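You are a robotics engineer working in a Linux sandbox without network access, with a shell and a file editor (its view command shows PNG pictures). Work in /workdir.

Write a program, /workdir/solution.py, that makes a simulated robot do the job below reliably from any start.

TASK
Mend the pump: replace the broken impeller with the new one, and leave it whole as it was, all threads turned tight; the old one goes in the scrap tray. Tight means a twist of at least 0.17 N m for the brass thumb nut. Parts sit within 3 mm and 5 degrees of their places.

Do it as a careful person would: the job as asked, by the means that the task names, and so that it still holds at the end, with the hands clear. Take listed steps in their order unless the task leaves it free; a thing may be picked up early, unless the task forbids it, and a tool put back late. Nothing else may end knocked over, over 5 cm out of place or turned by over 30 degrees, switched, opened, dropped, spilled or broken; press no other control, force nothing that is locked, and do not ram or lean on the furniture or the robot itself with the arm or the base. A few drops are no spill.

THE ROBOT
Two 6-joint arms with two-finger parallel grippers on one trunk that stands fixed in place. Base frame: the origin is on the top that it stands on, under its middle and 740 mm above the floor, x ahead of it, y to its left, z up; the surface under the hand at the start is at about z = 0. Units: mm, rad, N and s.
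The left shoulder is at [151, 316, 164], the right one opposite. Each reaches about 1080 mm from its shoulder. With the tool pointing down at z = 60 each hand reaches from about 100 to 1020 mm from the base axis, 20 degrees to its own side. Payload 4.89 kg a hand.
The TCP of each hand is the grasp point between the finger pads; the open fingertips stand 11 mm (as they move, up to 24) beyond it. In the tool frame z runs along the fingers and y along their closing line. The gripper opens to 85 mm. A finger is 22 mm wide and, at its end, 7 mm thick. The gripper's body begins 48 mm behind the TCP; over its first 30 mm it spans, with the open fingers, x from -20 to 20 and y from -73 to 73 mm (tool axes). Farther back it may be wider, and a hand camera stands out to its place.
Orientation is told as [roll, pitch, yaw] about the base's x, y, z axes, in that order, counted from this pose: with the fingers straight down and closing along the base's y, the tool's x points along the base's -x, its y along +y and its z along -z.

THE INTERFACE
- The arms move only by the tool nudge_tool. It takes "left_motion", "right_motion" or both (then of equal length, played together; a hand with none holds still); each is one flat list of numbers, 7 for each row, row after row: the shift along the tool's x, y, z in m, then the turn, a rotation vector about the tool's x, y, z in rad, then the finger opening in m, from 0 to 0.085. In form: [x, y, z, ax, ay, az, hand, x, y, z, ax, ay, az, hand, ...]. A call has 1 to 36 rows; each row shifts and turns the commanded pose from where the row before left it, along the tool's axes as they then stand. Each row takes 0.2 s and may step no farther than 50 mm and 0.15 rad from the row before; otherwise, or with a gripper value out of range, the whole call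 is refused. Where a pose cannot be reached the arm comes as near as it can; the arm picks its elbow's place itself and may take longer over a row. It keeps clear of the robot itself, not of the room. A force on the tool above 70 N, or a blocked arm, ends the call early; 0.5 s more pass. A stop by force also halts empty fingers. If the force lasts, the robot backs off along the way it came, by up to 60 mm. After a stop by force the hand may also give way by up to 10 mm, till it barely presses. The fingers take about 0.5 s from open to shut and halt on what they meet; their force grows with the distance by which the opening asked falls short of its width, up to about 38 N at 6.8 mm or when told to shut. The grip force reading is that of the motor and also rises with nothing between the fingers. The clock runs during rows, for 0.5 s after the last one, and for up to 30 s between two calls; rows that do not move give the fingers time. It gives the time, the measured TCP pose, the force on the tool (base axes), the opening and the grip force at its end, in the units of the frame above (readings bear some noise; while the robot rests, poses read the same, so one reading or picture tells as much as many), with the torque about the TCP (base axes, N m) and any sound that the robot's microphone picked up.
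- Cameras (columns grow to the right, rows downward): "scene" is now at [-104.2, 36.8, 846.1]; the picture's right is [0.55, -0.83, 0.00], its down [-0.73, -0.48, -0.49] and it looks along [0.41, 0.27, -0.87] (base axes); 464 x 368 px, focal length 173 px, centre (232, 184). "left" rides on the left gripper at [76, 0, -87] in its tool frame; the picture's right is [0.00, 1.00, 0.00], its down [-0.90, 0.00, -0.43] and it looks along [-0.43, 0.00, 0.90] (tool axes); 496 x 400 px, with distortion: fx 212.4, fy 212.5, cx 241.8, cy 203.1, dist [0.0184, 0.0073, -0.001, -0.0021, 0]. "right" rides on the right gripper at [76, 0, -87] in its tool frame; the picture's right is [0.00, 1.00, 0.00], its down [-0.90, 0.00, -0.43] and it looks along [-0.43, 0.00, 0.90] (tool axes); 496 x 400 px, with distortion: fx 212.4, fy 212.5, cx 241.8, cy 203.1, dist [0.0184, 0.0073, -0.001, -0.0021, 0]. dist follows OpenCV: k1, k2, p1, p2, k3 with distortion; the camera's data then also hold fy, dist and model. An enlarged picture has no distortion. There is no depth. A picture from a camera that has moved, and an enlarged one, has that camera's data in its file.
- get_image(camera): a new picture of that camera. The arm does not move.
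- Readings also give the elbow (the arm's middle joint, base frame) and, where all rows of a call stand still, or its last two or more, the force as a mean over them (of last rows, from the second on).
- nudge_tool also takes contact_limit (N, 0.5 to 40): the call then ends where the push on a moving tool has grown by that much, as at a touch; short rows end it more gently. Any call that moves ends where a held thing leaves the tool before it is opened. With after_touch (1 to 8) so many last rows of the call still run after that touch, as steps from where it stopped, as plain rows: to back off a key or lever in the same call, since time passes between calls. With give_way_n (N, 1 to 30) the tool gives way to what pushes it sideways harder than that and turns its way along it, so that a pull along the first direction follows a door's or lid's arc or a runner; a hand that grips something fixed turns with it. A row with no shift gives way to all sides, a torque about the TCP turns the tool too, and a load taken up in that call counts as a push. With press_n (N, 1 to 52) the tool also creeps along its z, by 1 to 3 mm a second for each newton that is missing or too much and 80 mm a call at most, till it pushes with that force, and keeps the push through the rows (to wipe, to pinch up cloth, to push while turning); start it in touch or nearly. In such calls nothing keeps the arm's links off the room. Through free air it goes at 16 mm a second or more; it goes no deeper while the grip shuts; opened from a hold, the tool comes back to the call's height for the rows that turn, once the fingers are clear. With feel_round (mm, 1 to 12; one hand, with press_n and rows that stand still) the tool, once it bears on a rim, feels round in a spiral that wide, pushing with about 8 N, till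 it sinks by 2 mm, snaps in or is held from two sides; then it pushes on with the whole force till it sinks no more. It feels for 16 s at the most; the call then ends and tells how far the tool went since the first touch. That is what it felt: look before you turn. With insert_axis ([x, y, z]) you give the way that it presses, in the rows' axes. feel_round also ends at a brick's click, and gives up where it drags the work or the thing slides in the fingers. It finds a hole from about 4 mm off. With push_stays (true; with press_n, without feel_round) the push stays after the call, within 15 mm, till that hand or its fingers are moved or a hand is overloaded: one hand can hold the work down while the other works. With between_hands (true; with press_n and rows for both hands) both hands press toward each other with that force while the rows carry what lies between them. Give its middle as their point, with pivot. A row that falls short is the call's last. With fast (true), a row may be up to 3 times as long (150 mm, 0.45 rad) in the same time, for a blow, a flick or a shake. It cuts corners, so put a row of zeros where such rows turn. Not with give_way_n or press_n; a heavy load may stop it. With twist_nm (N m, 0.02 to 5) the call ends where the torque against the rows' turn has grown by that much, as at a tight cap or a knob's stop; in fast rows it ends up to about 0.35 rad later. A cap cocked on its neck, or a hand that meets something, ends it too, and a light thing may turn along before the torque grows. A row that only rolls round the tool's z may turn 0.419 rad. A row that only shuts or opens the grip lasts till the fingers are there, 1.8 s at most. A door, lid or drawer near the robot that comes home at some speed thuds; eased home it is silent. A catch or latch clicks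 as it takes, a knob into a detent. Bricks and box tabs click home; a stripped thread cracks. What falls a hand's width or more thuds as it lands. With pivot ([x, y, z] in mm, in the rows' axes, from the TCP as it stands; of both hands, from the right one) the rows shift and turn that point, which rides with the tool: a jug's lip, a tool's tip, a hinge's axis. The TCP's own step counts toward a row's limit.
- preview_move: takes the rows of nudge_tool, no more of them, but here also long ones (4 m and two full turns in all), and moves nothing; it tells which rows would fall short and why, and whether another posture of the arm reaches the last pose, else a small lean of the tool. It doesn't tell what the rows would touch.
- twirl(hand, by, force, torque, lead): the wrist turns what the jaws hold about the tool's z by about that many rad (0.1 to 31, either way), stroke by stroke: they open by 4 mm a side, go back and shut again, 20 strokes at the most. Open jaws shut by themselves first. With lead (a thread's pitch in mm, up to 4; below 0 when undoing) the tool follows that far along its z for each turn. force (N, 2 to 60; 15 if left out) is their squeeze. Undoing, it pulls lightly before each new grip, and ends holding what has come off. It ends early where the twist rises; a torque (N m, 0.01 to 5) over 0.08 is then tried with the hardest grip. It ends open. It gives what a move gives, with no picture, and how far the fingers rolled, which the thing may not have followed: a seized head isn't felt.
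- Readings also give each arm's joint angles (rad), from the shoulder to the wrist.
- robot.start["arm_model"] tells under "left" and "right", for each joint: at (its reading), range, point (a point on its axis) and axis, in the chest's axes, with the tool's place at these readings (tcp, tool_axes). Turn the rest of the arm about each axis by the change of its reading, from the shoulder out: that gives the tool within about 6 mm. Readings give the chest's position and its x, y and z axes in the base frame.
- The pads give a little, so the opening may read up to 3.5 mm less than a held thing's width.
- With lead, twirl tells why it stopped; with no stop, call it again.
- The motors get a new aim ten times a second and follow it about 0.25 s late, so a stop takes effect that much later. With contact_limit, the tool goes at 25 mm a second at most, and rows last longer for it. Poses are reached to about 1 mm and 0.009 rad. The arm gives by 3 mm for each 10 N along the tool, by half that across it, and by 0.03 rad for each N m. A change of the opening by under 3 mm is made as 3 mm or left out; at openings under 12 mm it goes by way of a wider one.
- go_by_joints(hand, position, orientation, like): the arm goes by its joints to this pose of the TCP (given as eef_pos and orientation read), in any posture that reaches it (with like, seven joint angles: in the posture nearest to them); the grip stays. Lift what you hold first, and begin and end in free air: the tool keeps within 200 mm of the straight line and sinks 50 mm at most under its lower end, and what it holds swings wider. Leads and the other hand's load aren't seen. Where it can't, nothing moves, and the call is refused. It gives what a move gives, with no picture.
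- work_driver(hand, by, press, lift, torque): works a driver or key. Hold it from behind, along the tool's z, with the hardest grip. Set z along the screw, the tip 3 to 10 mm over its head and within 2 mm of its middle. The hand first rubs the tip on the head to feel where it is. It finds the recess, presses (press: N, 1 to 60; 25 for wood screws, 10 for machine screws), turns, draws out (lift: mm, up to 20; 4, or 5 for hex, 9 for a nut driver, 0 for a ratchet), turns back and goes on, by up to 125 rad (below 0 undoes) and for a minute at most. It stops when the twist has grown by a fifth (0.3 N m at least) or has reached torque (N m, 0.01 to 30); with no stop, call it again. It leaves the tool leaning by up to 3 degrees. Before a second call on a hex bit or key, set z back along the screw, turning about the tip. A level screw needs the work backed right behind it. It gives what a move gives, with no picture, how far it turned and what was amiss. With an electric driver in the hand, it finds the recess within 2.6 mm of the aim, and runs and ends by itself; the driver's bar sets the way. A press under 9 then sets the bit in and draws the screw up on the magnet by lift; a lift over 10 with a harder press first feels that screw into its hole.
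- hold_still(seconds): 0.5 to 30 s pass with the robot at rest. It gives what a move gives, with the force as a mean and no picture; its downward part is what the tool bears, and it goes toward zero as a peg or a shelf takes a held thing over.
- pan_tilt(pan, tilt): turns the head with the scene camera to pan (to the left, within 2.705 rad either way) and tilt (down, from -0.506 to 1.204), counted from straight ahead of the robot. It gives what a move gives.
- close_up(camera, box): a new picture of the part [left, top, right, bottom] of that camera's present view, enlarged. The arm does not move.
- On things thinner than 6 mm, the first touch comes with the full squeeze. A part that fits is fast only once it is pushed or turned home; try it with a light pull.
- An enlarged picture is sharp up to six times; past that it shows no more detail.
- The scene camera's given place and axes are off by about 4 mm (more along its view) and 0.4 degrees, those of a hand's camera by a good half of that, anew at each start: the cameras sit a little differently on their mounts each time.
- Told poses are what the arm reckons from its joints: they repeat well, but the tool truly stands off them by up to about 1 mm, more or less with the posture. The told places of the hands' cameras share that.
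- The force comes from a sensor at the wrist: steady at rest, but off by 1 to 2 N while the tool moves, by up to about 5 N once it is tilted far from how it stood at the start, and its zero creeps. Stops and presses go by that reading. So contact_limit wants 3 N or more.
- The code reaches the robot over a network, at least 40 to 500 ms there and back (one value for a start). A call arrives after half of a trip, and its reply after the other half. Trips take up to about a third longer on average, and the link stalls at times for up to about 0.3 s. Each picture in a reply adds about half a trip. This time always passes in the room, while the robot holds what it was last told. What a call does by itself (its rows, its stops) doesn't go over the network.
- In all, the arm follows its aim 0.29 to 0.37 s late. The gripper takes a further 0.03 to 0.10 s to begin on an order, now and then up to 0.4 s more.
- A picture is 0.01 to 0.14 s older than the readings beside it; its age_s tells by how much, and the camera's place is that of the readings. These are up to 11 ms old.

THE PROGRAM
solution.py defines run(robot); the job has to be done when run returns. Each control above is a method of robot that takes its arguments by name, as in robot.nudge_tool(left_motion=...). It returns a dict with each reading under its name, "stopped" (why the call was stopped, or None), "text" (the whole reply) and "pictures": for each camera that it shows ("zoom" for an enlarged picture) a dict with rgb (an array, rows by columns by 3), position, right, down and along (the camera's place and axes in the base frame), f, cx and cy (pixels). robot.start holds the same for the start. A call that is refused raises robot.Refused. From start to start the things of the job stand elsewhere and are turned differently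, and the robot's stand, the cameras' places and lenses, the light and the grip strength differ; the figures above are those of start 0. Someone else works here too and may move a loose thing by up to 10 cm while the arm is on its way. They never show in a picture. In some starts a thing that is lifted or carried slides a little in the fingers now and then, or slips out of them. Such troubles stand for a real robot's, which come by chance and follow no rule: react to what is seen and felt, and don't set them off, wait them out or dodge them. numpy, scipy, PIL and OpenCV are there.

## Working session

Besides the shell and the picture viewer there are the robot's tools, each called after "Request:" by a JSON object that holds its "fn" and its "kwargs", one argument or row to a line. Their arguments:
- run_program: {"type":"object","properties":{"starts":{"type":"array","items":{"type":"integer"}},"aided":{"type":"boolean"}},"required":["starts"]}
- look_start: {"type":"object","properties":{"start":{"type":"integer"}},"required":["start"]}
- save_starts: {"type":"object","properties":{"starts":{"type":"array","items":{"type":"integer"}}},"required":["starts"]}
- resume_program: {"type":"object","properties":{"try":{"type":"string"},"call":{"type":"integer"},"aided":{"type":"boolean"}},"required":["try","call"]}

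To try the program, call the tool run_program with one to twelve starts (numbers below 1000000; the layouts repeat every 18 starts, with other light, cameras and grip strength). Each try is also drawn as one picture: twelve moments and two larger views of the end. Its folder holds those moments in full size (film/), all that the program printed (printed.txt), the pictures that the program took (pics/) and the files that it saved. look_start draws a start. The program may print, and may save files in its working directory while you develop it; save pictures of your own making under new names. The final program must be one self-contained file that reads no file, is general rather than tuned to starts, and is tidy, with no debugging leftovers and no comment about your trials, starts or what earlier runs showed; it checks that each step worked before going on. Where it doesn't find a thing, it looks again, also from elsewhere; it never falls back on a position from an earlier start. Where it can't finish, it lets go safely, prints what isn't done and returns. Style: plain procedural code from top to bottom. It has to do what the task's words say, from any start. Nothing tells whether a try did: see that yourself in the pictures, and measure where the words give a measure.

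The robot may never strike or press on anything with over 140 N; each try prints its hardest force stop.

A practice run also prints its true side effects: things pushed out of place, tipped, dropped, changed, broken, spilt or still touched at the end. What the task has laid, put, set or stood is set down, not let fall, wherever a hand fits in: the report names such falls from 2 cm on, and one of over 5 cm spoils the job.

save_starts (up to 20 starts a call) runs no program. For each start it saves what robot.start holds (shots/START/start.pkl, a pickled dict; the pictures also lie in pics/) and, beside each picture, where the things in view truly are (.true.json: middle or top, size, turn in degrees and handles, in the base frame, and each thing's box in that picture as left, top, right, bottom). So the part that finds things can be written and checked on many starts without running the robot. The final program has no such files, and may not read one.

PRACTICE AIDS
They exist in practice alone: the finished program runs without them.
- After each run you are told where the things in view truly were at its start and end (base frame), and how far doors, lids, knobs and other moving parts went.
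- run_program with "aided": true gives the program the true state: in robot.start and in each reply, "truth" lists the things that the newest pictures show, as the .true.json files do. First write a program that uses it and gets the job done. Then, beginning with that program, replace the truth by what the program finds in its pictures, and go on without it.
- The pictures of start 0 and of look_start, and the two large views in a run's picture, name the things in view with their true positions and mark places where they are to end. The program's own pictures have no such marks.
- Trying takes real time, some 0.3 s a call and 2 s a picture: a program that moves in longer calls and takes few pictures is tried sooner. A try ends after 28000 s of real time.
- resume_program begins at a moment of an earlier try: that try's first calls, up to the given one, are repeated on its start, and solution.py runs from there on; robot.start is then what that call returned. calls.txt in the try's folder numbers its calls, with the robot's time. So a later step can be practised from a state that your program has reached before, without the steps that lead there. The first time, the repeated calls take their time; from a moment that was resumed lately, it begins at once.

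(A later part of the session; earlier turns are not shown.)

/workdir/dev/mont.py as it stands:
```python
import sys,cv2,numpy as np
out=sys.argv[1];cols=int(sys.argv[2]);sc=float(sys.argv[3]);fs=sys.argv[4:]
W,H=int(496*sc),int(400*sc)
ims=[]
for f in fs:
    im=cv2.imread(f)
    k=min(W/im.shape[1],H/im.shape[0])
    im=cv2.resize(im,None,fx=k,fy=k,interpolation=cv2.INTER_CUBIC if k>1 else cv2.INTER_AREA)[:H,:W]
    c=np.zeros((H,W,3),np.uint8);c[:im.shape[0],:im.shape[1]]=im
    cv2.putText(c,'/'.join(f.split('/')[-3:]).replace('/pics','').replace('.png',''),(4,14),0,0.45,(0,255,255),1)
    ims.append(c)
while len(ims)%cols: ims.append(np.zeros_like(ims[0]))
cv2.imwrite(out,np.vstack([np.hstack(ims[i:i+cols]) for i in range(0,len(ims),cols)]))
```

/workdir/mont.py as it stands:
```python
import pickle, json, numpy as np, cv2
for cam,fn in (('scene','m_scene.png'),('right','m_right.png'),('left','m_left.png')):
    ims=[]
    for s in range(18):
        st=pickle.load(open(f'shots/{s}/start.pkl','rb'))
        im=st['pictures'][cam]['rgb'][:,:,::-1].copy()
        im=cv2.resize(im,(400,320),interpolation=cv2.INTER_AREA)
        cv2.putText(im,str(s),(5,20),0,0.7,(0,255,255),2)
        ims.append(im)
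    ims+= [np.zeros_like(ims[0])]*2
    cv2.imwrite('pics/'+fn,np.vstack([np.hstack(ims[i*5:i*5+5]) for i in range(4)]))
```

View /workdir/pics/m_pump.png

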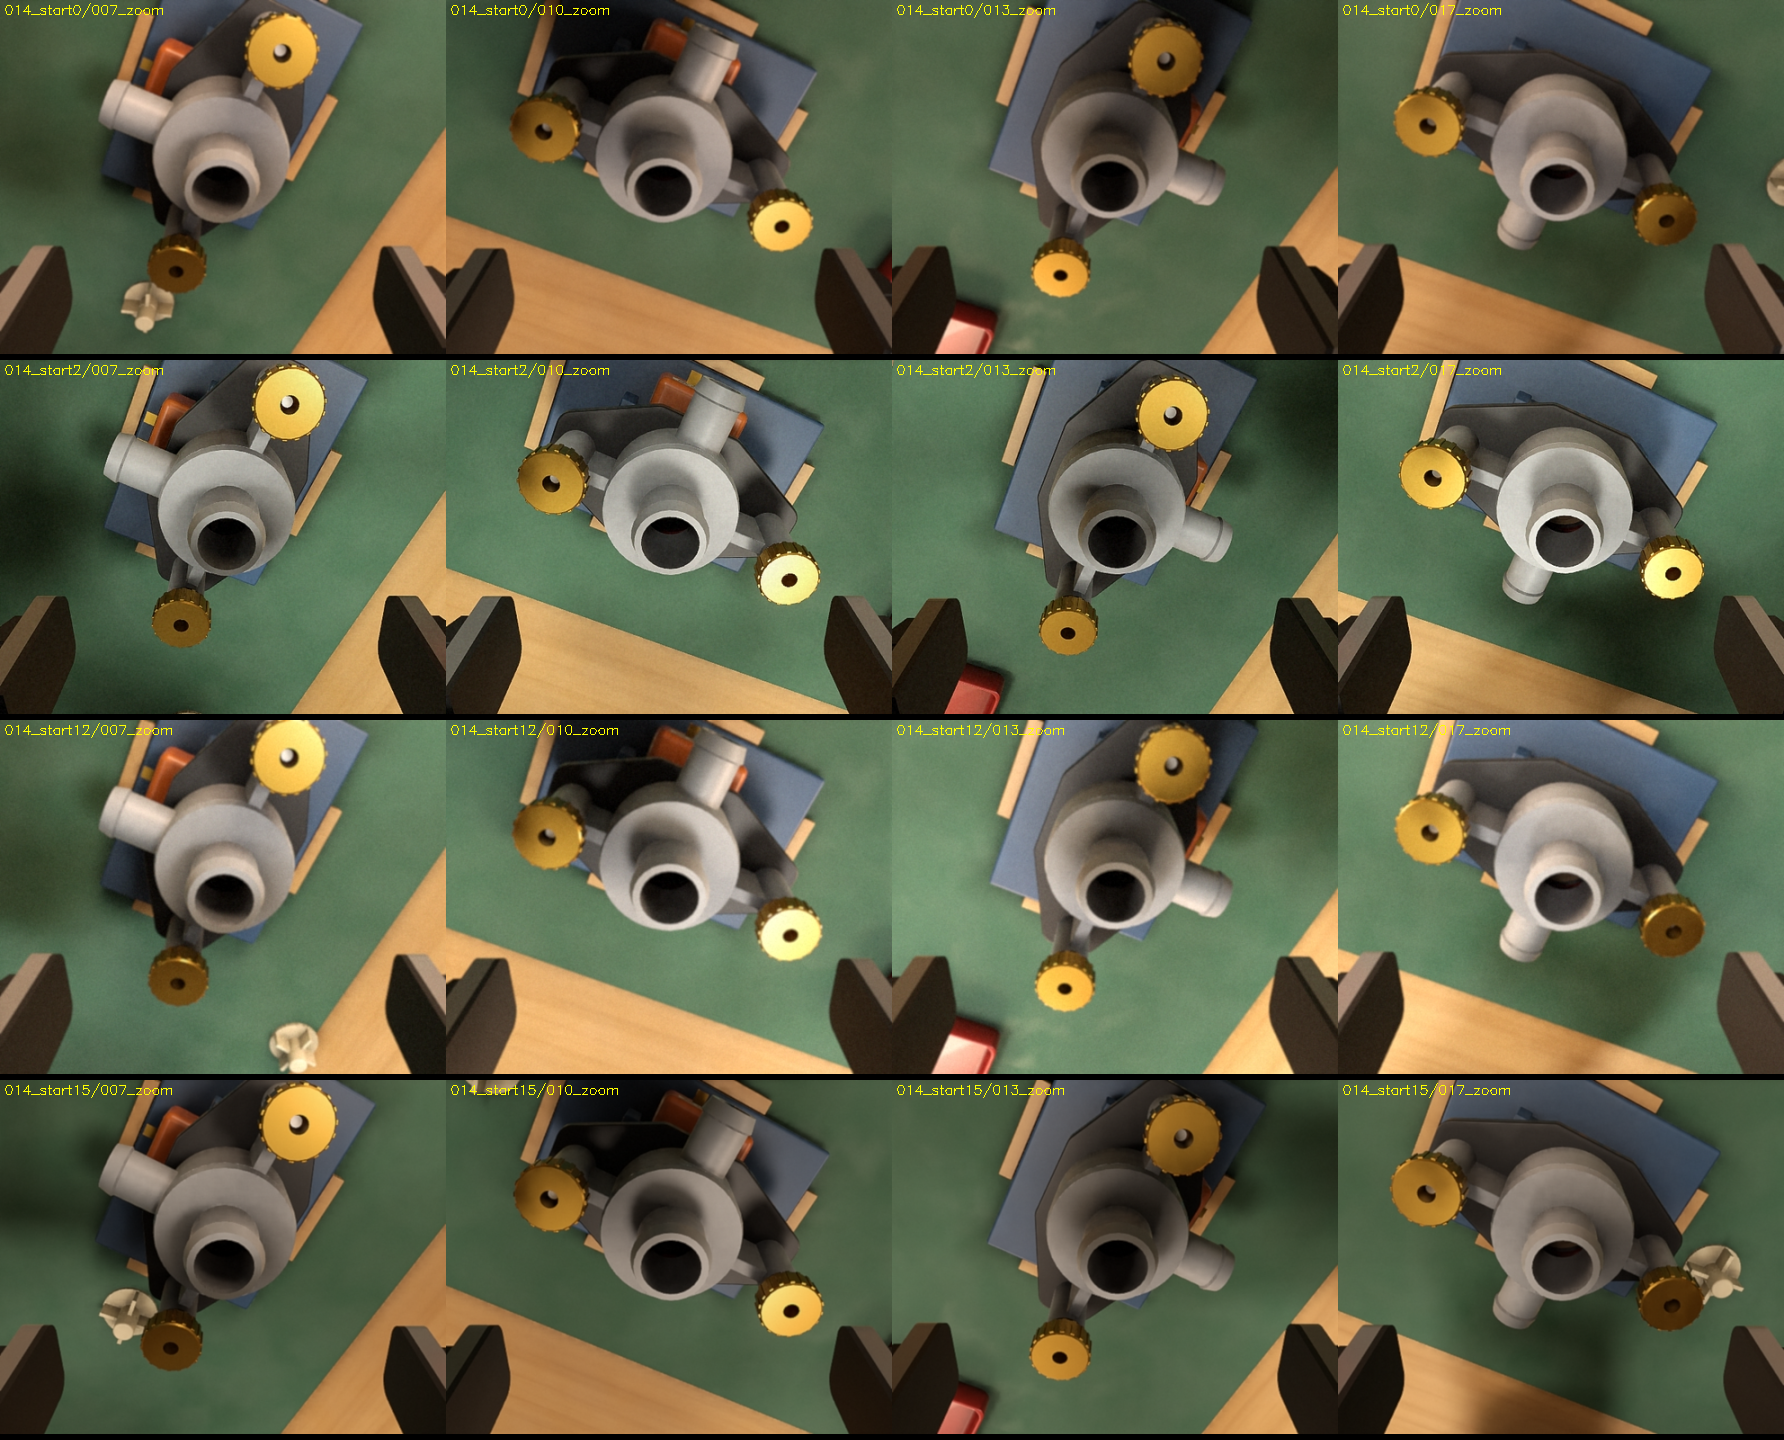

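View /workdir/pics/m_imp.png

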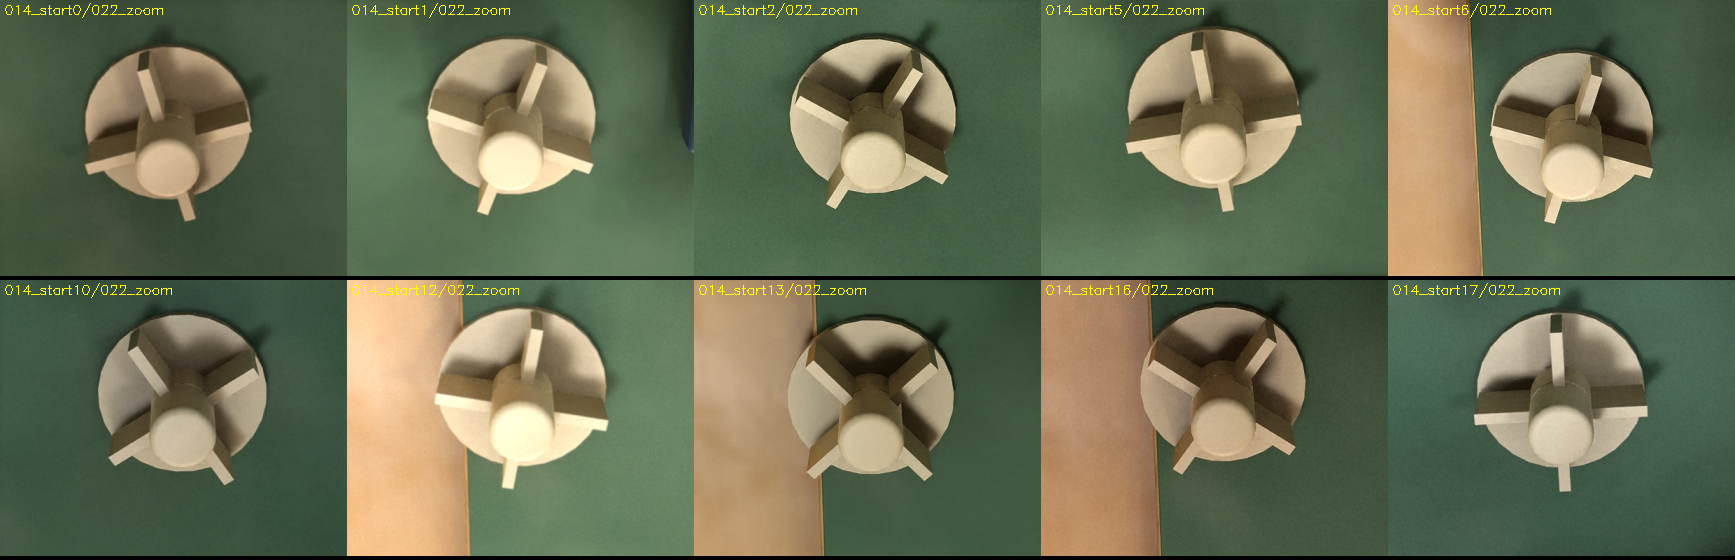

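```bash
cd /workdir; F="$(ls runs/007_start0/pics/{026,036,076,093,096,098}_zoom.png runs/011_start0/pics/{145,148,149}_zoom.png runs/012_start0/pics/165_zoom.png runs/013_start0/pics/{185,197,217}_zoom.png runs/013_start0/pics/{196,216}_right.png 2>/dev/null)"; echo $F; python3 dev/mont.py pics/m_int.png 4 0.9 $F
```

```text
runs/007_start0/pics/026_zoom.png runs/007_start0/pics/036_zoom.png runs/007_start0/pics/076_zoom.png runs/007_start0/pics/093_zoom.png runs/007_start0/pics/096_zoom.png runs/007_start0/pics/098_zoom.png runs/011_start0/pics/145_zoom.png runs/011_start0/pics/148_zoom.png runs/012_start0/pics/165_zoom.png runs/013_start0/pics/185_zoom.png runs/013_start0/pics/196_right.png runs/013_start0/pics/197_zoom.png runs/013_start0/pics/216_right.png runs/013_start0/pics/217_zoom.png
```

View /workdir/pics/m_int.png

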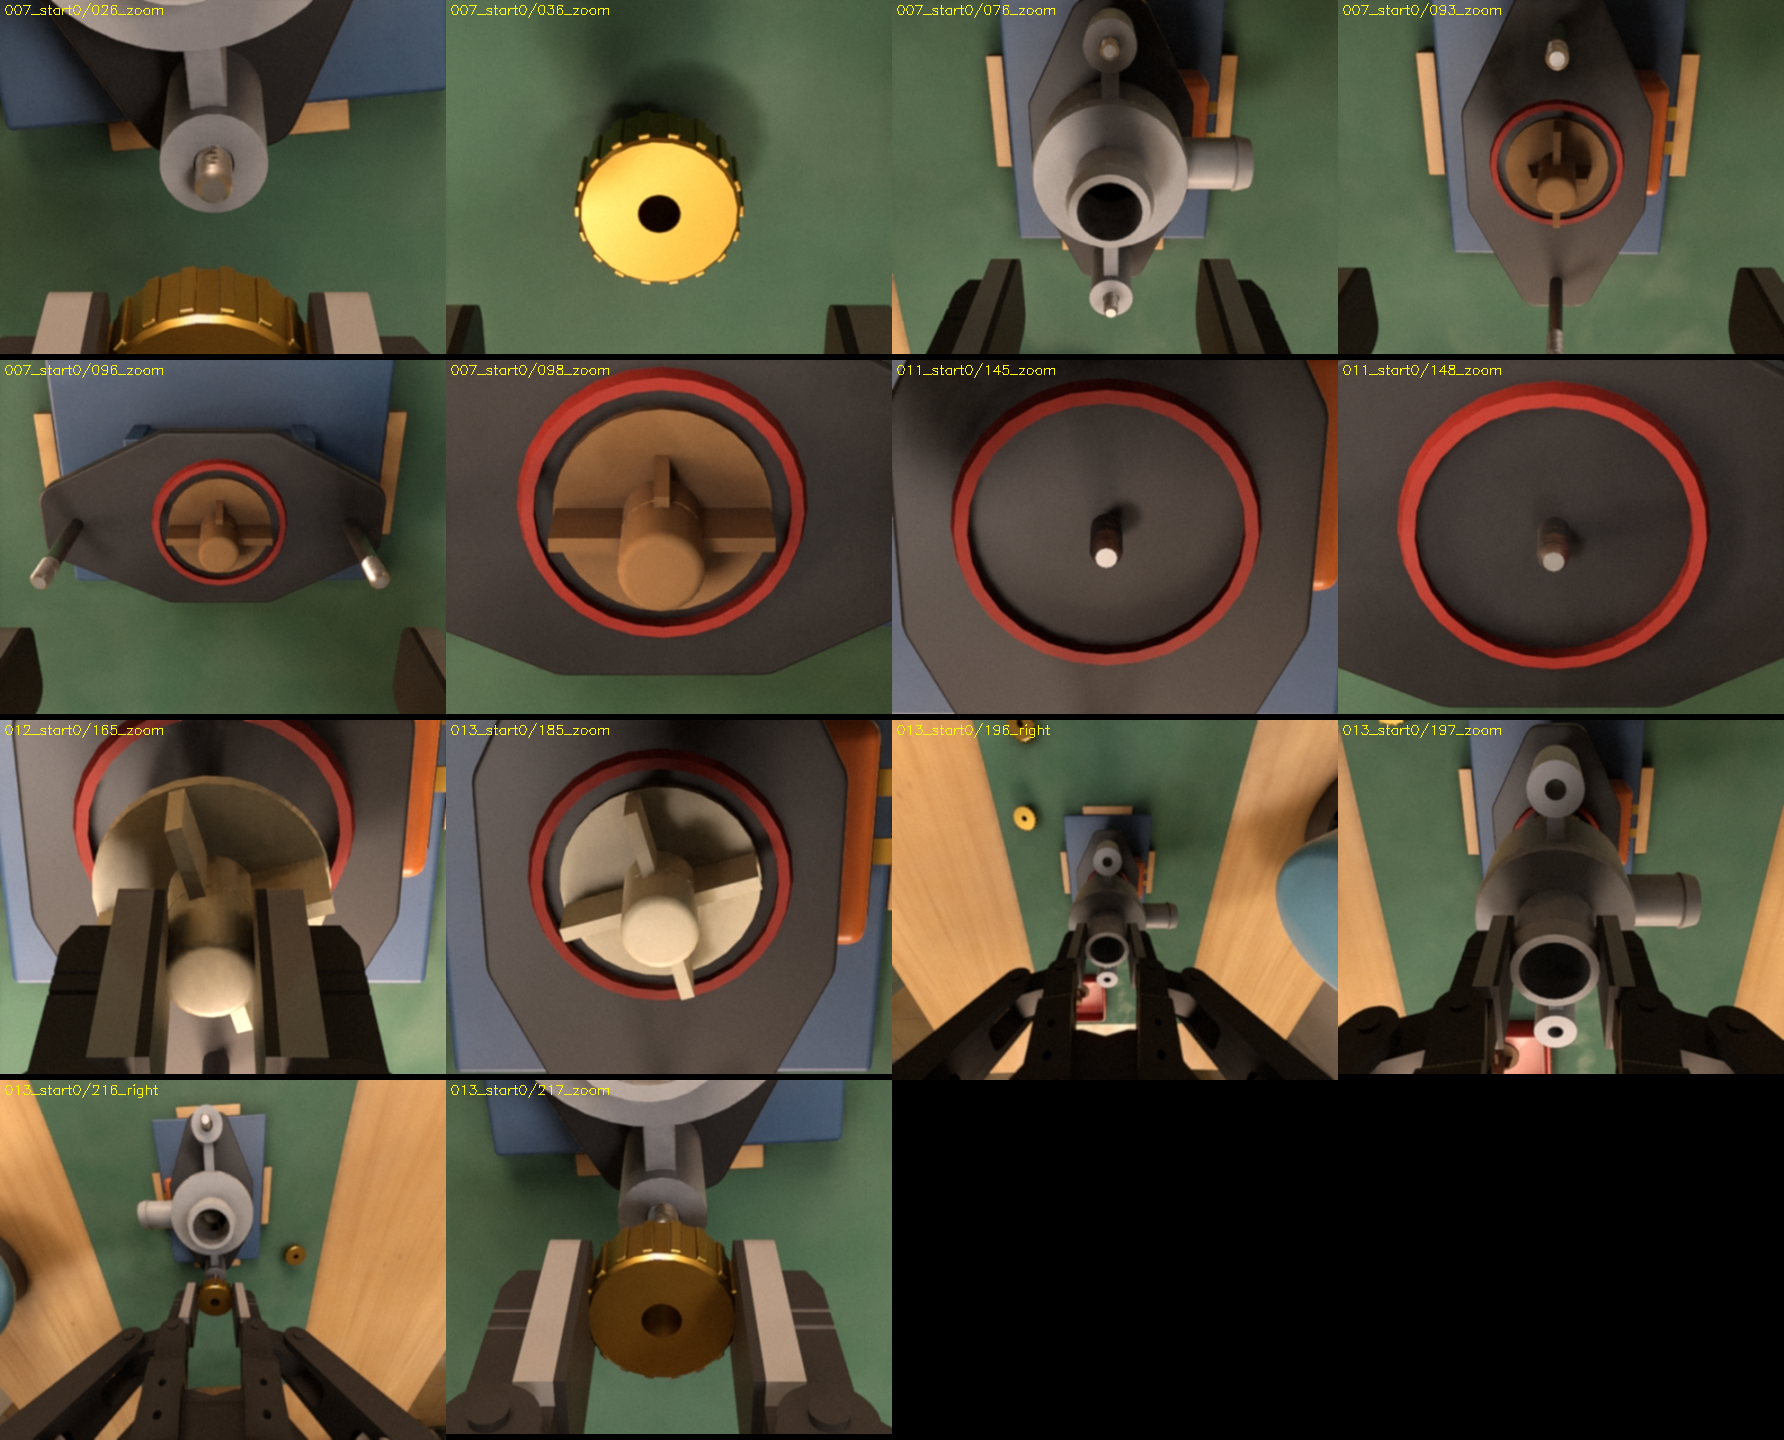

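```bash
cd /workdir
cat > dev/vis.py <<'E'
import cv2
import numpy as np
from scipy.ndimage import gaussian_filter1d, map_coordinates
from scipy.optimize import least_squares
from scipy.spatial.transform import Rotation

def project(pic, points):
    d = np.asarray(points, float) - pic["position"]
    depth = np.maximum(d @ pic["along"], 1.0)
    x, y = d @ pic["right"] / depth, d @ pic["down"] / depth
    if "dist" in pic:
        k1, k2, p1, p2, k3 = pic["dist"]
        r2 = np.minimum(x * x + y * y, 4.0)
        g = 1 + r2 * (k1 + r2 * (k2 + r2 * k3))
        x, y = (x * g + 2 * p1 * x * y + p2 * (r2 + 2 * x * x),
                y * g + p1 * (r2 + 2 * y * y) + 2 * p2 * x * y)
    return pic["cx"] + pic["f"] * x, pic["cy"] + pic.get("fy", pic["f"]) * y

def colours_at(pic, points):
    u, v = project(pic, points)
    return cv2.remap(pic["rgb"].astype(np.float32), (u - 0.5).astype(np.float32), (v - 0.5).astype(np.float32),
                     cv2.INTER_LINEAR, borderMode=cv2.BORDER_CONSTANT)

def grid(centre, half, step):
    g = np.arange(-round(half / step), round(half / step) + 1) * step
    x, y = np.meshgrid(g, g)
    return np.asarray(centre, float) + np.dstack([x, y, np.zeros_like(x)])

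def circle_scores(pic, places, step, circles):
    total = 0.0
    for radius, height in circles:
        view = np.log(cv2.GaussianBlur(colours_at(pic, places + [0, 0, height]), (0, 0), 1.0) + 20)
        gy, gx = np.gradient(view, axis=(0, 1))
        power = (gx * gx + gy * gy).sum(2) + 0.04 ** 2
        n = int(radius / step) + 3
        y, x = np.mgrid[-n:n + 1, -n:n + 1]
        band = np.exp(-0.5 * ((np.hypot(x, y) - radius / step) / 0.7) ** 2)
        band /= band.sum()
        twice = 2 * np.arctan2(y, x)
        total = total + (cv2.filter2D((gx * gx - gy * gy).sum(2) / power, -1, band * np.cos(twice))
                         + cv2.filter2D((2 * gx * gy).sum(2) / power, -1, band * np.sin(twice)))
    return total / len(circles)

def fit_circle(pic, centre, radius, weights, slack=1.0):
    angles = np.linspace(0, 2 * np.pi, 90, endpoint=False)
    rays = np.c_[np.cos(angles), np.sin(angles), np.zeros(90)]
    terms = np.c_[rays[:, :2], np.ones(90)]
    offsets = np.linspace(-slack, slack, 41)
    centre = np.array(centre, float)
    for _ in range(3):
        shade = np.log(colours_at(pic, centre + rays[:, None] * (radius + offsets)[:, None]) + 20) @ weights
        slope = gaussian_filter1d(shade, 3, axis=1, order=1, mode="nearest")
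        edge = offsets[slope.argmax(1)]
        clear = (slope.max(1) > 0.004) & (np.abs(edge) < slack)
        fit = np.zeros(3)
        for scale in (0.5, 0.3, 0.2, 0.12, 0.12):
            w = clear / (1 + ((edge - terms @ fit) / (scale*slack)) ** 2) ** 2
            fit = np.linalg.solve(terms.T @ (w[:, None] * terms) + np.diag([0.1, 0.1, 0.1]), terms.T @ (w * edge))
        centre[:2] += fit[:2]
    return centre, np.mean(clear & (np.abs(edge - terms @ fit) < 0.25*slack)), radius+fit[2]
E
cat > dev/t1.py <<'E'
import sys,pickle,glob,time; sys.path.insert(0,'dev')
from vis import *
NUT=[(12,0),(3,0)]; HOUS=[(11,0),(13.5,0),(30,-25)]
for s in [0,1,2,3,5,6,10,12,13,15,16,17]:
    L=pickle.load(open(f'runs/014_start{s}/log.pkl','rb'))
    pic=L[0]['pic']; th={t['name']:t for t in L[0]['truth']}
    t0=time.time()
    P=grid([330,200,0],300,1.0)
    H=circle_scores(pic,P+[0,0,135],1.0,HOUS); N=circle_scores(pic,P+[0,0,125],1.0,NUT); I=circle_scores(pic,P+[0,0,14],1.0,[(19,0),(6.5,22)])
    def peaks(S,k=3):
        S=S.copy();o=[]
        for i in range(k):
            j=np.unravel_index(S.argmax(),S.shape);o.append((P[j][:2].astype(int).tolist(),round(float(S[j]),2)));cv2.circle(S,(int(j[1]),int(j[0])),15,-1,-1)
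        return o
    print(s,round(time.time()-t0,2),'H',peaks(H,2),'N',peaks(N),'I',peaks(I,2),th.get('new impeller',{}).get('centre'))
E
python3 dev/t1.py; python3 - <<'E'
import json
for s in range(18):
    T=json.load(open(f'/workdir/shots/{s}/pics/000_scene.true.json'))['things']
    print(s,[(t['name'][:9],t.get('centre'),t['yaw']) for t in T if t['name'] in('new impeller','drain pump motor','green work board')])
E
```

```text
0 0.4 H [([353, 229], 0.72), ([316, 192], 0.63)] N [([391, 267], 0.93), ([319, 196], 0.85), ([250, 107], 0.69)] I [([243, 103], 0.89), ([339, 225], 0.55)] [239.0, 102.0, 24.0]
1 0.35 H [([352, 228], 0.75), ([314, 190], 0.6)] N [([390, 267], 0.94), ([317, 194], 0.91), ([352, 230], 0.67)] I [([467, 212], 0.63), ([336, 222], 0.54)] [465.0, 212.0, 24.0]
2 0.34 H [([349, 230], 0.77), ([313, 193], 0.56)] N [([387, 268], 0.92), ([315, 197], 0.77), ([350, 235], 0.58)] I [([236, 24], 0.79), ([387, 282], 0.5)] [235.0, 21.0, 24.0]
3 0.34 H [([348, 299], 0.76), ([312, 261], 0.63)] N [([386, 337], 0.96), ([315, 265], 0.84), ([235, 196], 0.55)] I [([224, 200], 0.78), ([333, 295], 0.54)] [223.0, 200.0, 24.0]
5 0.34 H [([349, 228], 0.8), ([383, 262], 0.57)] N [([387, 267], 0.92), ([315, 194], 0.78), ([287, 105], 0.58)] I [([293, 100], 0.85), ([387, 280], 0.53)] [294.0, 102.0, 24.0]
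6 0.35 H [([350, 233], 0.75), ([314, 196], 0.61)] N [([388, 272], 0.94), ([316, 199], 0.92), ([351, 238], 0.57)] I [([412, 133], 0.61), ([336, 231], 0.52)] [412.0, 127.0, 24.0]
10 0.34 H [([348, 230], 0.78), ([311, 193], 0.61)] N [([386, 270], 0.94), ([314, 197], 0.76), ([350, 239], 0.57)] I [([290, 63], 0.82), ([332, 229], 0.5)] [292.0, 62.0, 24.0]
12 0.34 H [([348, 227], 0.69), ([311, 190], 0.64)] N [([386, 266], 0.93), ([313, 194], 0.78), ([348, 229], 0.64)] I [([332, 34], 0.7), ([331, 224], 0.52)] [334.0, 36.0, 24.0]
13 0.35 H [([350, 229], 0.79), ([313, 192], 0.58)] N [([388, 268], 0.94), ([315, 196], 0.8), ([351, 234], 0.57)] I [([334, 35], 0.69), ([387, 281], 0.51)] [335.0, 35.0, 24.0]
15 0.34 H [([350, 302], 0.78), ([312, 264], 0.66)] N [([389, 342], 0.94), ([315, 268], 0.73), ([258, 218], 0.65)] I [([255, 229], 0.87), ([334, 300], 0.52)] [257.0, 227.0, 24.0]
16 0.34 H [([347, 227], 0.76), ([311, 190], 0.58)] N [([385, 265], 0.94), ([313, 194], 0.87), ([350, 231], 0.54)] I [([323, 31], 0.73), ([331, 222], 0.53)] [325.0, 30.0, 24.0]
17 0.33 H [([314, 264], 0.74), ([277, 227], 0.61)] N [([352, 302], 0.94), ([280, 230], 0.82), ([233, 157], 0.64)] I [([234, 158], 0.83), ([299, 260], 0.51)] [234.0, 159.0, 24.0]
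0 [('new impel', [239.0, 102.0, 24.0], 151.0), ('drain pum', [350.0, 230.0, 65.0], -135.0), ('green wor', [343.0, 237.0, 9.0], -135.0)]
1 [('new impel', [465.0, 212.0, 24.0], -156.0), ('drain pum', [350.0, 230.0, 65.0], -135.0), ('green wor', [343.0, 237.0, 9.0], -135.0)]
2 [('new impel', [235.0, 21.0, 24.0], -75.0), ('drain pum', [350.0, 230.0, 65.0], -135.0), ('green wor', [343.0, 237.0, 9.0], -135.0)]
3 [('new impel', [223.0, 200.0, 24.0], 57.0), ('drain pum', [350.0, 301.0, 65.0], -135.0), ('green wor', [343.0, 308.0, 9.0], -135.0)]
4 [('new impel', [383.0, 99.0, 24.0], 24.0), ('drain pum', [350.0, 230.0, 65.0], -135.0), ('green wor', [343.0, 237.0, 9.0], -135.0)]
5 [('new impel', [294.0, 102.0, 24.0], 145.0), ('drain pum', [350.0, 230.0, 65.0], -135.0), ('green wor', [343.0, 237.0, 9.0], -135.0)]
6 [('new impel', [412.0, 127.0, 24.0], 29.0), ('drain pum', [350.0, 230.0, 65.0], -135.0), ('green wor', [343.0, 237.0, 9.0], -135.0)]
7 [('new impel', [277.0, 25.0, 24.0], -170.0), ('drain pum', [350.0, 230.0, 65.0], -135.0), ('green wor', [343.0, 237.0, 9.0], -135.0)]
8 [('new impel', [240.0, 113.0, 24.0], -172.0), ('drain pum', [350.0, 230.0, 65.0], -135.0), ('green wor', [343.0, 237.0, 9.0], -135.0)]
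9 [('new impel', [281.0, 95.0, 24.0], -116.0), ('drain pum', [350.0, 301.0, 65.0], -135.0), ('green wor', [343.0, 308.0, 9.0], -135.0)]
10 [('new impel', [292.0, 62.0, 24.0], 79.0), ('drain pum', [350.0, 230.0, 65.0], -135.0), ('green wor', [343.0, 237.0, 9.0], -135.0)]
11 [('new impel', [390.0, 120.0, 24.0], -18.0), ('drain pum', [350.0, 230.0, 65.0], -135.0), ('green wor', [343.0, 237.0, 9.0], -135.0)]
12 [('new impel', [334.0, 36.0, 24.0], 125.0), ('drain pum', [350.0, 230.0, 65.0], -135.0), ('green wor', [343.0, 237.0, 9.0], -135.0)]
13 [('new impel', [335.0, 35.0, 24.0], -91.0), ('drain pum', [350.0, 230.0, 65.0], -135.0), ('green wor', [343.0, 237.0, 9.0], -135.0)]
14 [('new impel', [286.0, 45.0, 24.0], 54.0), ('drain pum', [350.0, 230.0, 65.0], -135.0), ('green wor', [343.0, 237.0, 9.0], -135.0)]
15 [('new impel', [257.0, 227.0, 24.0], 50.0)]
16 [('new impel', [325.0, 30.0, 24.0], -79.0), ('drain pum', [350.0, 230.0, 65.0], -135.0), ('green wor', [343.0, 237.0, 9.0], -135.0)]
17 [('new impel', [234.0, 159.0, 24.0], 138.0), ('drain pum', [315.0, 265.0, 65.0], -135.0)]
```

```bash
cd /workdir; cat > dev/t2.py <<'E'
import sys,pickle,glob,time; sys.path.insert(0,'dev')
from vis import *
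np.set_printoptions(precision=2,suppress=True,linewidth=200)
for s in [0,1,2,3,5,6,10,12,13,15,16,17]:
    L=pickle.load(open(f'runs/014_start{s}/log.pkl','rb'))
    C=np.array({3:[350,301],15:[350,301],17:[315,265]}.get(s,[350,230]),float); u=np.array([1,1])/2**.5
    P0=np.array([[*(C+54*u),125],[*(C-49*u),125],[*C,135]])
    obs=[];q=[]
    for e in L:
        if e['tag']!='pump': continue
        pic=e['zoom']; p,R=e['pose']
        for i,(circ,rad,w) in enumerate([([(12,0),(3,0)],3.2,[1,1,-.5]),([(12,0),(3,0)],3.2,[1,1,-.5]),([(11,0),(13.5,0)],11,[.5,.5,.5])]):
            G=grid(P0[i],24,0.3); S=circle_scores(pic,G,0.3,circ); S[np.linalg.norm(G-P0[i],axis=2)>9]=-1
            c=G[np.unravel_index(S.argmax(),S.shape)]
            c2,qual,r=fit_circle(pic,c,rad,w,1.0)
            q.append((S.max(),qual,r,np.linalg.norm(c2-c)))
            obs.append((i,R,pic['position'],c2))
    def res(x):
        dR=Rotation.from_rotvec(x[3:6]).as_matrix(); P=x[6:].reshape(3,3); out=[]
        for i,R,cam,c in obs:
            o=cam+R@x[:3]; d=R@dR@R.T@(c-cam)
            out+=list((o+d*(P[i,2]-o[2])/d[2]-P[i])[:2]/0.1)
        return np.r_[out,x[:3]/3,x[3:6]/0.004]
    f=least_squares(res,np.r_[np.zeros(6),P0.ravel()],loss='soft_l1',x_scale=np.r_[1,1,1,.003,.003,.003,np.ones(9)])
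    P=f.x[6:].reshape(3,3); q=np.array(q).reshape(4,3,4)
    print(s,'cam',f.x[:3],f.x[3:6]*1000,'rms',np.sqrt(np.mean(f.fun[:-6]**2)).round(2)*.1,'max',np.abs(f.fun[:-6]).max().round(1)*.1)
    print('   dP',(P-P0).ravel(),'d',np.linalg.norm((P[0]-P[2])[:2]).round(2),np.linalg.norm((P[1]-P[2])[:2]).round(2),'minS',q[:,:,0].min(0),'minq',q[:,:,1].min(0),'r',q[:,:,2].mean(0))
E
python3 dev/t2.py
```

```text
0 cam [-0.41  1.48 -0.24] [ 0.01  5.38 -0.12] rms 0.083 max 0.24
   dP [-1.38 -1.75  2.47  1.    0.71  2.46 -0.13 -0.5   2.51] d 52.23 47.35 minS [0.74 0.7  0.64] minq [0.87 0.71 0.87] r [ 2.77  2.94 10.37]
1 cam [0.48 2.73 0.43] [ 2.1   3.61 -0.14] rms 0.099 max 0.32000000000000006
   dP [ 0.73  0.91 -4.39 -0.62 -0.78 -4.47 -0.04 -0.02 -3.75] d 55.2 49.95 minS [0.78 0.68 0.72] minq [0.87 0.81 0.99] r [ 2.89  2.98 10.55]
2 cam [ 2.12 -0.93  1.14] [-0.    5.85  0.22] rms 0.063 max 0.16000000000000003
   dP [  1.43   1.32 -10.12  -1.04  -1.5  -10.42   0.13  -0.16  -9.69] d 55.96 50.77 minS [0.7  0.72 0.77] minq [0.89 0.92 1.  ] r [ 3.09  3.11 10.6 ]
3 cam [-0.49 -0.49 -0.36] [-1.72  2.44 -0.02] rms 0.046000000000000006 max 0.1
   dP [ 0.44  0.85 -5.25 -0.02 -0.48 -5.36  0.18  0.1  -4.85] d 54.71 49.56 minS [0.72 0.7  0.64] minq [0.83 0.83 0.99] r [ 2.88  2.93 10.4 ]
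5 cam [0.23 0.2  0.22] [ 1.63 -0.12 -0.18] rms 0.09000000000000001 max 0.26
   dP [ 1.85  1.04 -4.51 -1.07 -2.11 -4.49  0.31 -0.62 -3.97] d 56.26 51.03 minS [0.83 0.68 0.75] minq [0.92 0.96 0.99] r [ 3.07  3.11 10.84]
6 cam [ 1.33 -1.55  0.76] [3.61 3.55 0.06] rms 0.08600000000000001 max 0.2
   dP [ 0.51  0.35 -2.88  1.4   0.26 -3.16  0.98  0.26 -2.98] d 53.74 48.7 minS [0.74 0.72 0.61] minq [0.92 0.88 0.83] r [ 3.08  3.15 10.59]
10 cam [-6.24  0.15 -1.8 ] [6.44 0.22 0.  ] rms 0.10400000000000001 max 0.24
   dP [-2.82 -1.86 11.88  1.71  2.54 11.97 -0.48  0.41 11.33] d 50.74 45.95 minS [0.81 0.69 0.73] minq [0.9  0.81 0.97] r [ 3.    3.07 10.73]
12 cam [0.11 0.38 0.76] [ 3.67  3.59 -0.02] rms 0.123 max 0.35000000000000003
   dP [ 1.85  1.95 -9.52 -2.05 -1.97 -9.52 -0.19 -0.3  -8.17] d 57.03 51.49 minS [0.73 0.67 0.65] minq [0.89 0.72 0.79] r [ 2.85  2.99 10.5 ]
13 cam [-0.64 -0.14 -1.18] [-3.89  1.57 -0.  ] rms 0.08700000000000001 max 0.24
   dP [-0.04  0.32  0.22 -0.53 -0.01  0.35 -0.31  0.17  0.51] d 54.29 49.29 minS [0.78 0.73 0.84] minq [0.92 0.84 1.  ] r [ 3.13  3.12 10.76]
15 cam [-0.64 -0.07 -1.11] [4.71 2.36 0.06] rms 0.057999999999999996 max 0.16000000000000003
   dP [ 0.32  0.08  2.54 -0.81 -0.92  2.55 -0.31 -0.51  2.76] d 54.86 49.65 minS [0.73 0.69 0.68] minq [0.82 0.77 0.97] r [ 3.03  3.17 10.97]
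16 cam [-0.37 -0.24  0.04] [-1.68 -0.74  0.07] rms 0.028999999999999998 max 0.05
   dP [ 0.21  1.4  -7.34 -1.17 -0.12 -7.41 -0.52  0.56 -6.95] d 55.11 49.94 minS [0.75 0.69 0.56] minq [0.9 0.9 1. ] r [ 3.03  3.04 10.47]
17 cam [3.55 0.35 1.83] [ 0.75  1.33 -0.15] rms 0.10500000000000001 max 0.25
   dP [  1.6    2.3  -11.96  -2.65  -2.07 -12.08  -0.63  -0.07 -11.2 ] d 57.25 51.84 minS [0.7  0.7  0.76] minq [0.79 0.86 0.97] r [ 2.98  3.09 10.65]
```

```bash
cd /workdir; cat > dev/t2.py <<'E'
import sys,pickle,glob,time; sys.path.insert(0,'dev')
from vis import *
np.set_printoptions(precision=2,suppress=True,linewidth=200)
for s in [0,1,2,3,5,6,10,12,13,15,16,17]:
    L=pickle.load(open(f'runs/014_start{s}/log.pkl','rb'))
    C=np.array({3:[350,301],15:[350,301],17:[315,265]}.get(s,[350,230]),float); u=np.array([1,1])/2**.5
    P0=np.array([[*(C+54*u),125],[*(C-49*u),125],[*C,135]])
    obs=[];q=[]
    for e in L:
        if e['tag']!='pump': continue
        pic=e['zoom']; p,R=e['pose']
        for i,(circ,rad,w) in enumerate([([(12,0),(3,0)],3.0,[1,1,-.5]),([(12,0),(3,0)],3.0,[1,1,-.5]),([(11,0),(13.5,0)],10.6,[.5,.5,.5])]):
            G=grid(P0[i],24,0.3); S=circle_scores(pic,G,0.3,circ); S[np.linalg.norm(G-P0[i],axis=2)>9]=-1
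            c=G[np.unravel_index(S.argmax(),S.shape)]
            c2,qual,r=fit_circle(pic,c,rad,w,1.0)
            q.append((S.max(),qual,r,np.linalg.norm(c2-c)))
            obs.append((i,R,pic['position'],c2))
    def res(x):
        dR=Rotation.from_rotvec(x[3:6]).as_matrix(); P=x[6:].reshape(3,3); out=[]
        for i,R,cam,c in obs:
            o=cam+R@x[:3]; d=R@dR@R.T@(c-cam)
            out+=list((o+d*(P[i,2]-o[2])/d[2]-P[i])[:2]/0.1)
        return np.r_[out,x[:3]/2.5,x[3:6]/0.004,(P[:,2]-P0[:,2])/0.3]
    f=least_squares(res,np.r_[np.zeros(6),P0.ravel()],loss='linear',x_scale=np.r_[1,1,1,.003,.003,.003,np.ones(9)])
    P=f.x[6:].reshape(3,3); q=np.array(q).reshape(4,3,4)
    print(s,'cam',f.x[:3],f.x[3:6]*1000,'rms',np.sqrt(np.mean(f.fun[:24]**2)).round(2)*.1,'max',np.abs(f.fun[:24]).max().round(1)*.1)
    print('   dP',(P-P0).ravel(),'d',np.linalg.norm((P[0]-P[2])[:2]).round(2),np.linalg.norm((P[1]-P[2])[:2]).round(2),'r',q[:,:,2].mean(0))
    if s in(0,12,10): print((f.fun[:24]*.1).reshape(4,6))
E
python3 dev/t2.py; cat runs/014_start12/pics/007_zoom.json; cat runs/014_start12/pics/006_right.json
```

```text
0 cam [0.83 1.43 0.79] [-0.5   2.78 -0.23] rms 0.08900000000000001 max 0.2
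   dP [-0.97 -1.36 -0.07  0.65  0.3   0.02 -0.12 -0.53  0.07] d 52.81 47.87 r [ 2.73  2.9  10.35]
[[-0.01  0.04 -0.02 -0.04 -0.03 -0.2 ]
 [ 0.08  0.09  0.04 -0.02 -0.01  0.14]
 [ 0.   -0.08 -0.04 -0.14 -0.07 -0.06]
 [-0.07 -0.05  0.02  0.2   0.1   0.12]]
1 cam [-1.22  2.81  0.43] [ 3.14  2.03 -0.36] rms 0.08800000000000001 max 0.2
   dP [-0.27 -0.07 -0.11  0.29  0.1  -0.06 -0.04 -0.02  0.17] d 53.8 48.68 r [ 2.89  2.95 10.54]
2 cam [-1.74 -0.88 -0.5 ] [0.05 5.1  0.29] rms 0.074 max 0.13999999999999999
   dP [-0.58 -0.67  0.12  0.8   0.38 -0.14  0.14 -0.13 -0.01] d 53.11 48.17 r [ 3.09  3.11 10.6 ]
3 cam [-2.39 -0.55 -0.92] [-2.09  1.17 -0.03] rms 0.042 max 0.09000000000000001
   dP [-0.61 -0.27  0.03  0.96  0.49 -0.1   0.19  0.08  0.06] d 53.19 48.17 r [ 2.86  2.93 10.4 ]
5 cam [-1.65  0.16  0.11] [ 1.44 -0.78 -0.25] rms 0.08700000000000001 max 0.21000000000000002
   dP [ 0.82  0.01 -0.12 -0.11 -1.1  -0.03  0.31 -0.61  0.15] d 54.8 49.65 r [ 3.06  3.11 10.84]
6 cam [ 0.2  -1.48 -0.03] [3.84 3.66 0.06] rms 0.08600000000000001 max 0.18000000000000002
   dP [-0.03 -0.19  0.17  1.88  0.76 -0.11  0.96  0.27 -0.07] d 52.98 48.0 r [ 3.08  3.15 10.59]
10 cam [-1.14  0.13 -0.5 ] [ 6.27 -0.2   0.05] rms 0.11000000000000001 max 0.21000000000000002
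   dP [-0.28  0.74 -0.07 -0.7   0.14  0.01 -0.52  0.41  0.08] d 54.41 49.31 r [ 2.99  3.06 10.73]
[[-0.05  0.14 -0.06  0.16 -0.02  0.09]
 [ 0.07 -0.01  0.21  0.05  0.18  0.09]
 [ 0.1  -0.11  0.01 -0.21 -0.04 -0.13]
 [-0.11 -0.02 -0.15  0.   -0.12 -0.05]]
12 cam [-3.87  0.13  0.83] [2.18 2.27 0.06] rms 0.118 max 0.25
   dP [-0.25 -0.34 -0.18  0.06  0.07 -0.18 -0.12 -0.21  0.36] d 53.81 48.68 r [ 2.82  2.98 10.49]
[[-0.12  0.06 -0.09  0.1  -0.06 -0.07]
 [-0.02  0.12  0.15  0.15  0.08  0.22]
 [ 0.25 -0.16  0.06 -0.19  0.06 -0.06]
 [-0.11 -0.02 -0.12 -0.05 -0.07 -0.09]]
13 cam [-0.64 -0.14 -0.62] [-3.86  1.12  0.  ] rms 0.08600000000000001 max 0.2
   dP [-0.09  0.27 -0.1  -0.52  0.02 -0.02 -0.31  0.14  0.13] d 54.25 49.23 r [ 3.13  3.12 10.76]
15 cam [ 0.18 -0.1   0.18] [4.51 1.52 0.09] rms 0.057999999999999996 max 0.13
   dP [ 0.66  0.42 -0.06 -1.15 -1.24 -0.09 -0.32 -0.52  0.17] d 55.35 50.1 r [ 3.02  3.17 10.97]
16 cam [-3.03 -0.22 -1.26] [-1.66 -1.34  0.08] rms 0.028000000000000004 max 0.06
   dP [-1.19 -0.02  0.03  0.13  1.16 -0.05 -0.51  0.56  0.  ] d 53.11 48.12 r [ 3.02  3.04 10.47]
17 cam [-1.21  0.3   0.29] [ 0.35  0.48 -0.21] rms 0.11499999999999999 max 0.22999999999999998
   dP [-0.86 -0.21 -0.01 -0.37  0.19 -0.06 -0.63 -0.04  0.04] d 53.72 48.65 r [ 2.97  3.08 10.65]
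{"position": [377.8, 300.6, 282.9], "right": [0.9348, -0.355, 0.0041], "down": [-0.3229, -0.8452, 0.4261], "along": [-0.1477, -0.3996, -0.9047], "f": 500.3, "cx": 253.6, "cy": 192.4, "age_s": 0.053}{"position": [377.8, 300.6, 282.9], "right": [0.9344, -0.356, 0.0042], "down": [-0.3238, -0.8447, 0.4263], "along": [-0.1482, -0.3996, -0.9046], "f": 212.4, "cx": 241.8, "cy": 203.1, "fy": 212.5, "dist": [0.0184, 0.0073, -0.001, -0.0021, 0], "model": "radial", "age_s": 0.029}
```

```bash
cd /workdir; cat > dev/t3.py <<'E'
import sys,pickle,glob,time; sys.path.insert(0,'dev')
from vis import *
np.set_printoptions(precision=2,suppress=True,linewidth=200)
for s in [0,1,2,3,5,6,10,12,13,15,16,17]:
    L=pickle.load(open(f'runs/014_start{s}/log.pkl','rb'))
    C=np.array({3:[350,301],15:[350,301],17:[315,265]}.get(s,[350,230]),float); u=np.array([1,1])/2**.5
    P0=np.array([[*(C+54*u),125],[*(C-49*u),125],[*C,135]])
    obs=[];q=[]
    for e in L:
        if e['tag']=='imp': continue
        pic=e.get('zoom',e['pic']); p,R=e['pose']
        for i,(circ,rad,w) in enumerate([([(12,0),(3,0)],3.0,[1,1,-.5]),([(12,0),(3,0)],3.0,[1,1,-.5]),([(11,0),(13.5,0)],10.6,[.5,.5,.5])]):
            G=grid(P0[i],24,0.3); S=circle_scores(pic,G,0.3,circ); S[np.linalg.norm(G-P0[i],axis=2)>9]=-1
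            c=G[np.unravel_index(S.argmax(),S.shape)]
            c2,qual,r=fit_circle(pic,c,rad,w,1.0 if 'zoom' in e else 2.0)
            obs.append((i,R,pic['position'],c2,e['pic']['along'],0.1 if 'zoom' in e else 0.25))
    for fs in (1e-5,0.02):
        def res(x):
            dR=Rotation.from_rotvec(x[3:6]).as_matrix(); P=x[7:].reshape(3,3); out=[]
            for i,R,cam,c,a,sg in obs:
                d=c-cam; d=d+x[6]*(d@a)*a
                o=cam+R@x[:3]; d=R@dR@R.T@d
                out+=list((o+d*(P[i,2]-o[2])/d[2]-P[i])[:2]/sg)
            return np.r_[out,x[:3]/2.5,x[3:6]/0.004,x[6]/fs,(P[:,2]-P0[:,2])/0.3,(np.linalg.norm(P[0]-P[1])-103)/0.1]
        f=least_squares(res,np.r_[np.zeros(7),P0.ravel()],loss='linear',x_scale=np.r_[1,1,1,.003,.003,.003,.003,np.ones(9)])
        P=f.x[7:].reshape(3,3)
        print(s,'cam',f.x[:3],f.x[3:7]*1000,'cost',round(f.cost,1),'dP',(P-P0).ravel(),'d',np.linalg.norm((P[0]-P[2])[:2]).round(2),np.linalg.norm((P[1]-P[2])[:2]).round(2))
E
python3 dev/t3.py
```

```text
0 cam [ 2.46  1.3  -2.81] [-0.6   3.63 -2.21  0.  ] cost 15.0 dP [-0.2  -0.45 -0.14 -0.09 -0.58 -0.1  -0.14 -0.57  0.2 ] d 54.04 48.97
0 cam [ 2.59  1.28 -3.03] [-0.62  3.48 -2.34  1.54] cost 14.9 dP [-0.21 -0.45 -0.14 -0.08 -0.59 -0.1  -0.14 -0.57  0.2 ] d 54.04 48.97
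1 cam [-1.18  2.6  -0.59] [ 3.06  4.44 -3.28  0.  ] cost 14.1 dP [-0.19  0.24 -0.15  0.23 -0.17 -0.1  -0.03 -0.04  0.23] d 54.09 48.91
1 cam [-1.15  2.59 -0.65] [ 3.05  4.4  -3.31  0.39] cost 14.1 dP [-0.19  0.24 -0.15  0.23 -0.17 -0.1  -0.03 -0.04  0.23] d 54.09 48.91
2 cam [-0.56 -0.77 -3.15] [0.66 5.56 0.57 0.  ] cost 11.2 dP [ 0.05 -0.04  0.07  0.23 -0.22 -0.23  0.14 -0.14  0.09] d 54.01 48.99
2 cam [ 0.34 -0.87 -4.7 ] [ 0.49  4.59 -0.42 10.52] cost 9.8 dP [ 0.02 -0.    0.03  0.27 -0.23 -0.22  0.15 -0.14  0.11] d 54.01 48.98
3 cam [-1.23 -0.5  -3.39] [-1.74  1.26 -0.05 -0.  ] cost 7.4 dP [-0.04  0.36 -0.07  0.42 -0.04 -0.13  0.18  0.09  0.15] d 54.04 48.92
3 cam [-2.1 -0.4 -1.9] [ -1.52   2.15   0.81 -10.17] cost 6.0 dP [-0.01  0.33 -0.03  0.38 -0.02 -0.13  0.18  0.09  0.13] d 54.04 48.94
5 cam [-2.99 -0.06  2.02] [ 1.23  1.33 -2.78 -0.  ] cost 11.5 dP [ 0.19 -0.42 -0.1   0.45 -0.69 -0.    0.31 -0.59  0.13] d 54.03 48.97
5 cam [-3.19 -0.03  2.37] [ 1.27  1.56 -2.55 -2.47] cost 11.5 dP [ 0.2  -0.43 -0.09  0.44 -0.68 -0.    0.31 -0.59  0.13] d 54.03 48.97
6 cam [ 1.46 -0.53 -3.23] [6.29 5.33 7.59 0.  ] cost 18.1 dP [ 0.98  0.3   0.11  0.96  0.31 -0.24  0.96  0.27  0.08] d 54.03 48.98
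6 cam [ 2.51 -0.64 -4.99] [ 6.05  4.16  6.44 11.98] cost 16.3 dP [ 0.94  0.34  0.06  1.01  0.29 -0.24  0.96  0.28  0.1 ] d 54.03 48.96
10 cam [-2.23 -0.08  0.17] [ 6.05  3.76 -2.44  0.  ] cost 26.1 dP [-0.63  0.57 -0.05 -0.4   0.28 -0.07 -0.51  0.42  0.16] d 54.02 49.02
10 cam [-1.15 -0.21 -1.68] [ 5.75  2.58 -3.6  12.91] cost 23.9 dP [-0.67  0.61 -0.09 -0.35  0.26 -0.07 -0.51  0.42  0.17] d 54.02 49.0
12 cam [-3.11 -0.32  0.29] [ 0.68 -0.39 -2.94  0.  ] cost 22.1 dP [-0.17 -0.06 -0.15 -0.03 -0.21 -0.16 -0.13 -0.23  0.31] d 54.1 48.92
12 cam [-2.42 -0.4  -0.9 ] [ 0.52 -1.07 -3.68  8.26] cost 21.2 dP [-0.2  -0.03 -0.18  0.   -0.23 -0.16 -0.13 -0.23  0.32] d 54.09 48.9
13 cam [-1.23  0.18 -0.06] [-2.93  2.72  2.29  0.  ] cost 12.9 dP [-0.19  0.02 -0.08 -0.44  0.24 -0.06 -0.3   0.15  0.16] d 53.98 49.04
13 cam [-0.15  0.06 -1.91] [-3.1   1.53  1.06 12.86] cost 10.7 dP [-0.23  0.06 -0.13 -0.38  0.21 -0.06 -0.29  0.15  0.17] d 53.98 49.02
15 cam [-2.   -0.16  3.42] [ 4.95  4.46 -1.76  0.  ] cost 11.5 dP [-0.34 -0.42 -0.   -0.27 -0.52 -0.07 -0.31 -0.52  0.14] d 54.05 48.97
15 cam [-1.15 -0.26  2.  ] [ 4.74  3.46 -2.7  10.16] cost 10.2 dP [-0.37 -0.39 -0.04 -0.23 -0.53 -0.06 -0.31 -0.52  0.15] d 54.05 48.95
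16 cam [-2.07 -0.36 -4.14] [-1.58  0.65 -2.05 -0.  ] cost 5.0 dP [-0.63  0.72 -0.06 -0.39  0.48 -0.14 -0.51  0.55  0.14] d 54.03 48.96
16 cam [-2.07 -0.36 -4.14] [-1.58  0.65 -2.05 -0.01] cost 5.0 dP [-0.63  0.72 -0.06 -0.39  0.48 -0.14 -0.51  0.55  0.14] d 54.03 48.96
17 cam [-0.63  0.54 -0.56] [ 0.72 -0.41  2.26  0.  ] cost 26.5 dP [-0.55 -0.08  0.02 -0.7   0.02 -0.15 -0.62 -0.04  0.09] d 54.02 49.02
17 cam [ 1.15  0.35 -3.56] [ 0.37 -2.34  0.33 20.89] cost 20.8 dP [-0.62 -0.01 -0.06 -0.61 -0.03 -0.14 -0.61 -0.04  0.12] d 54.02 48.99
```

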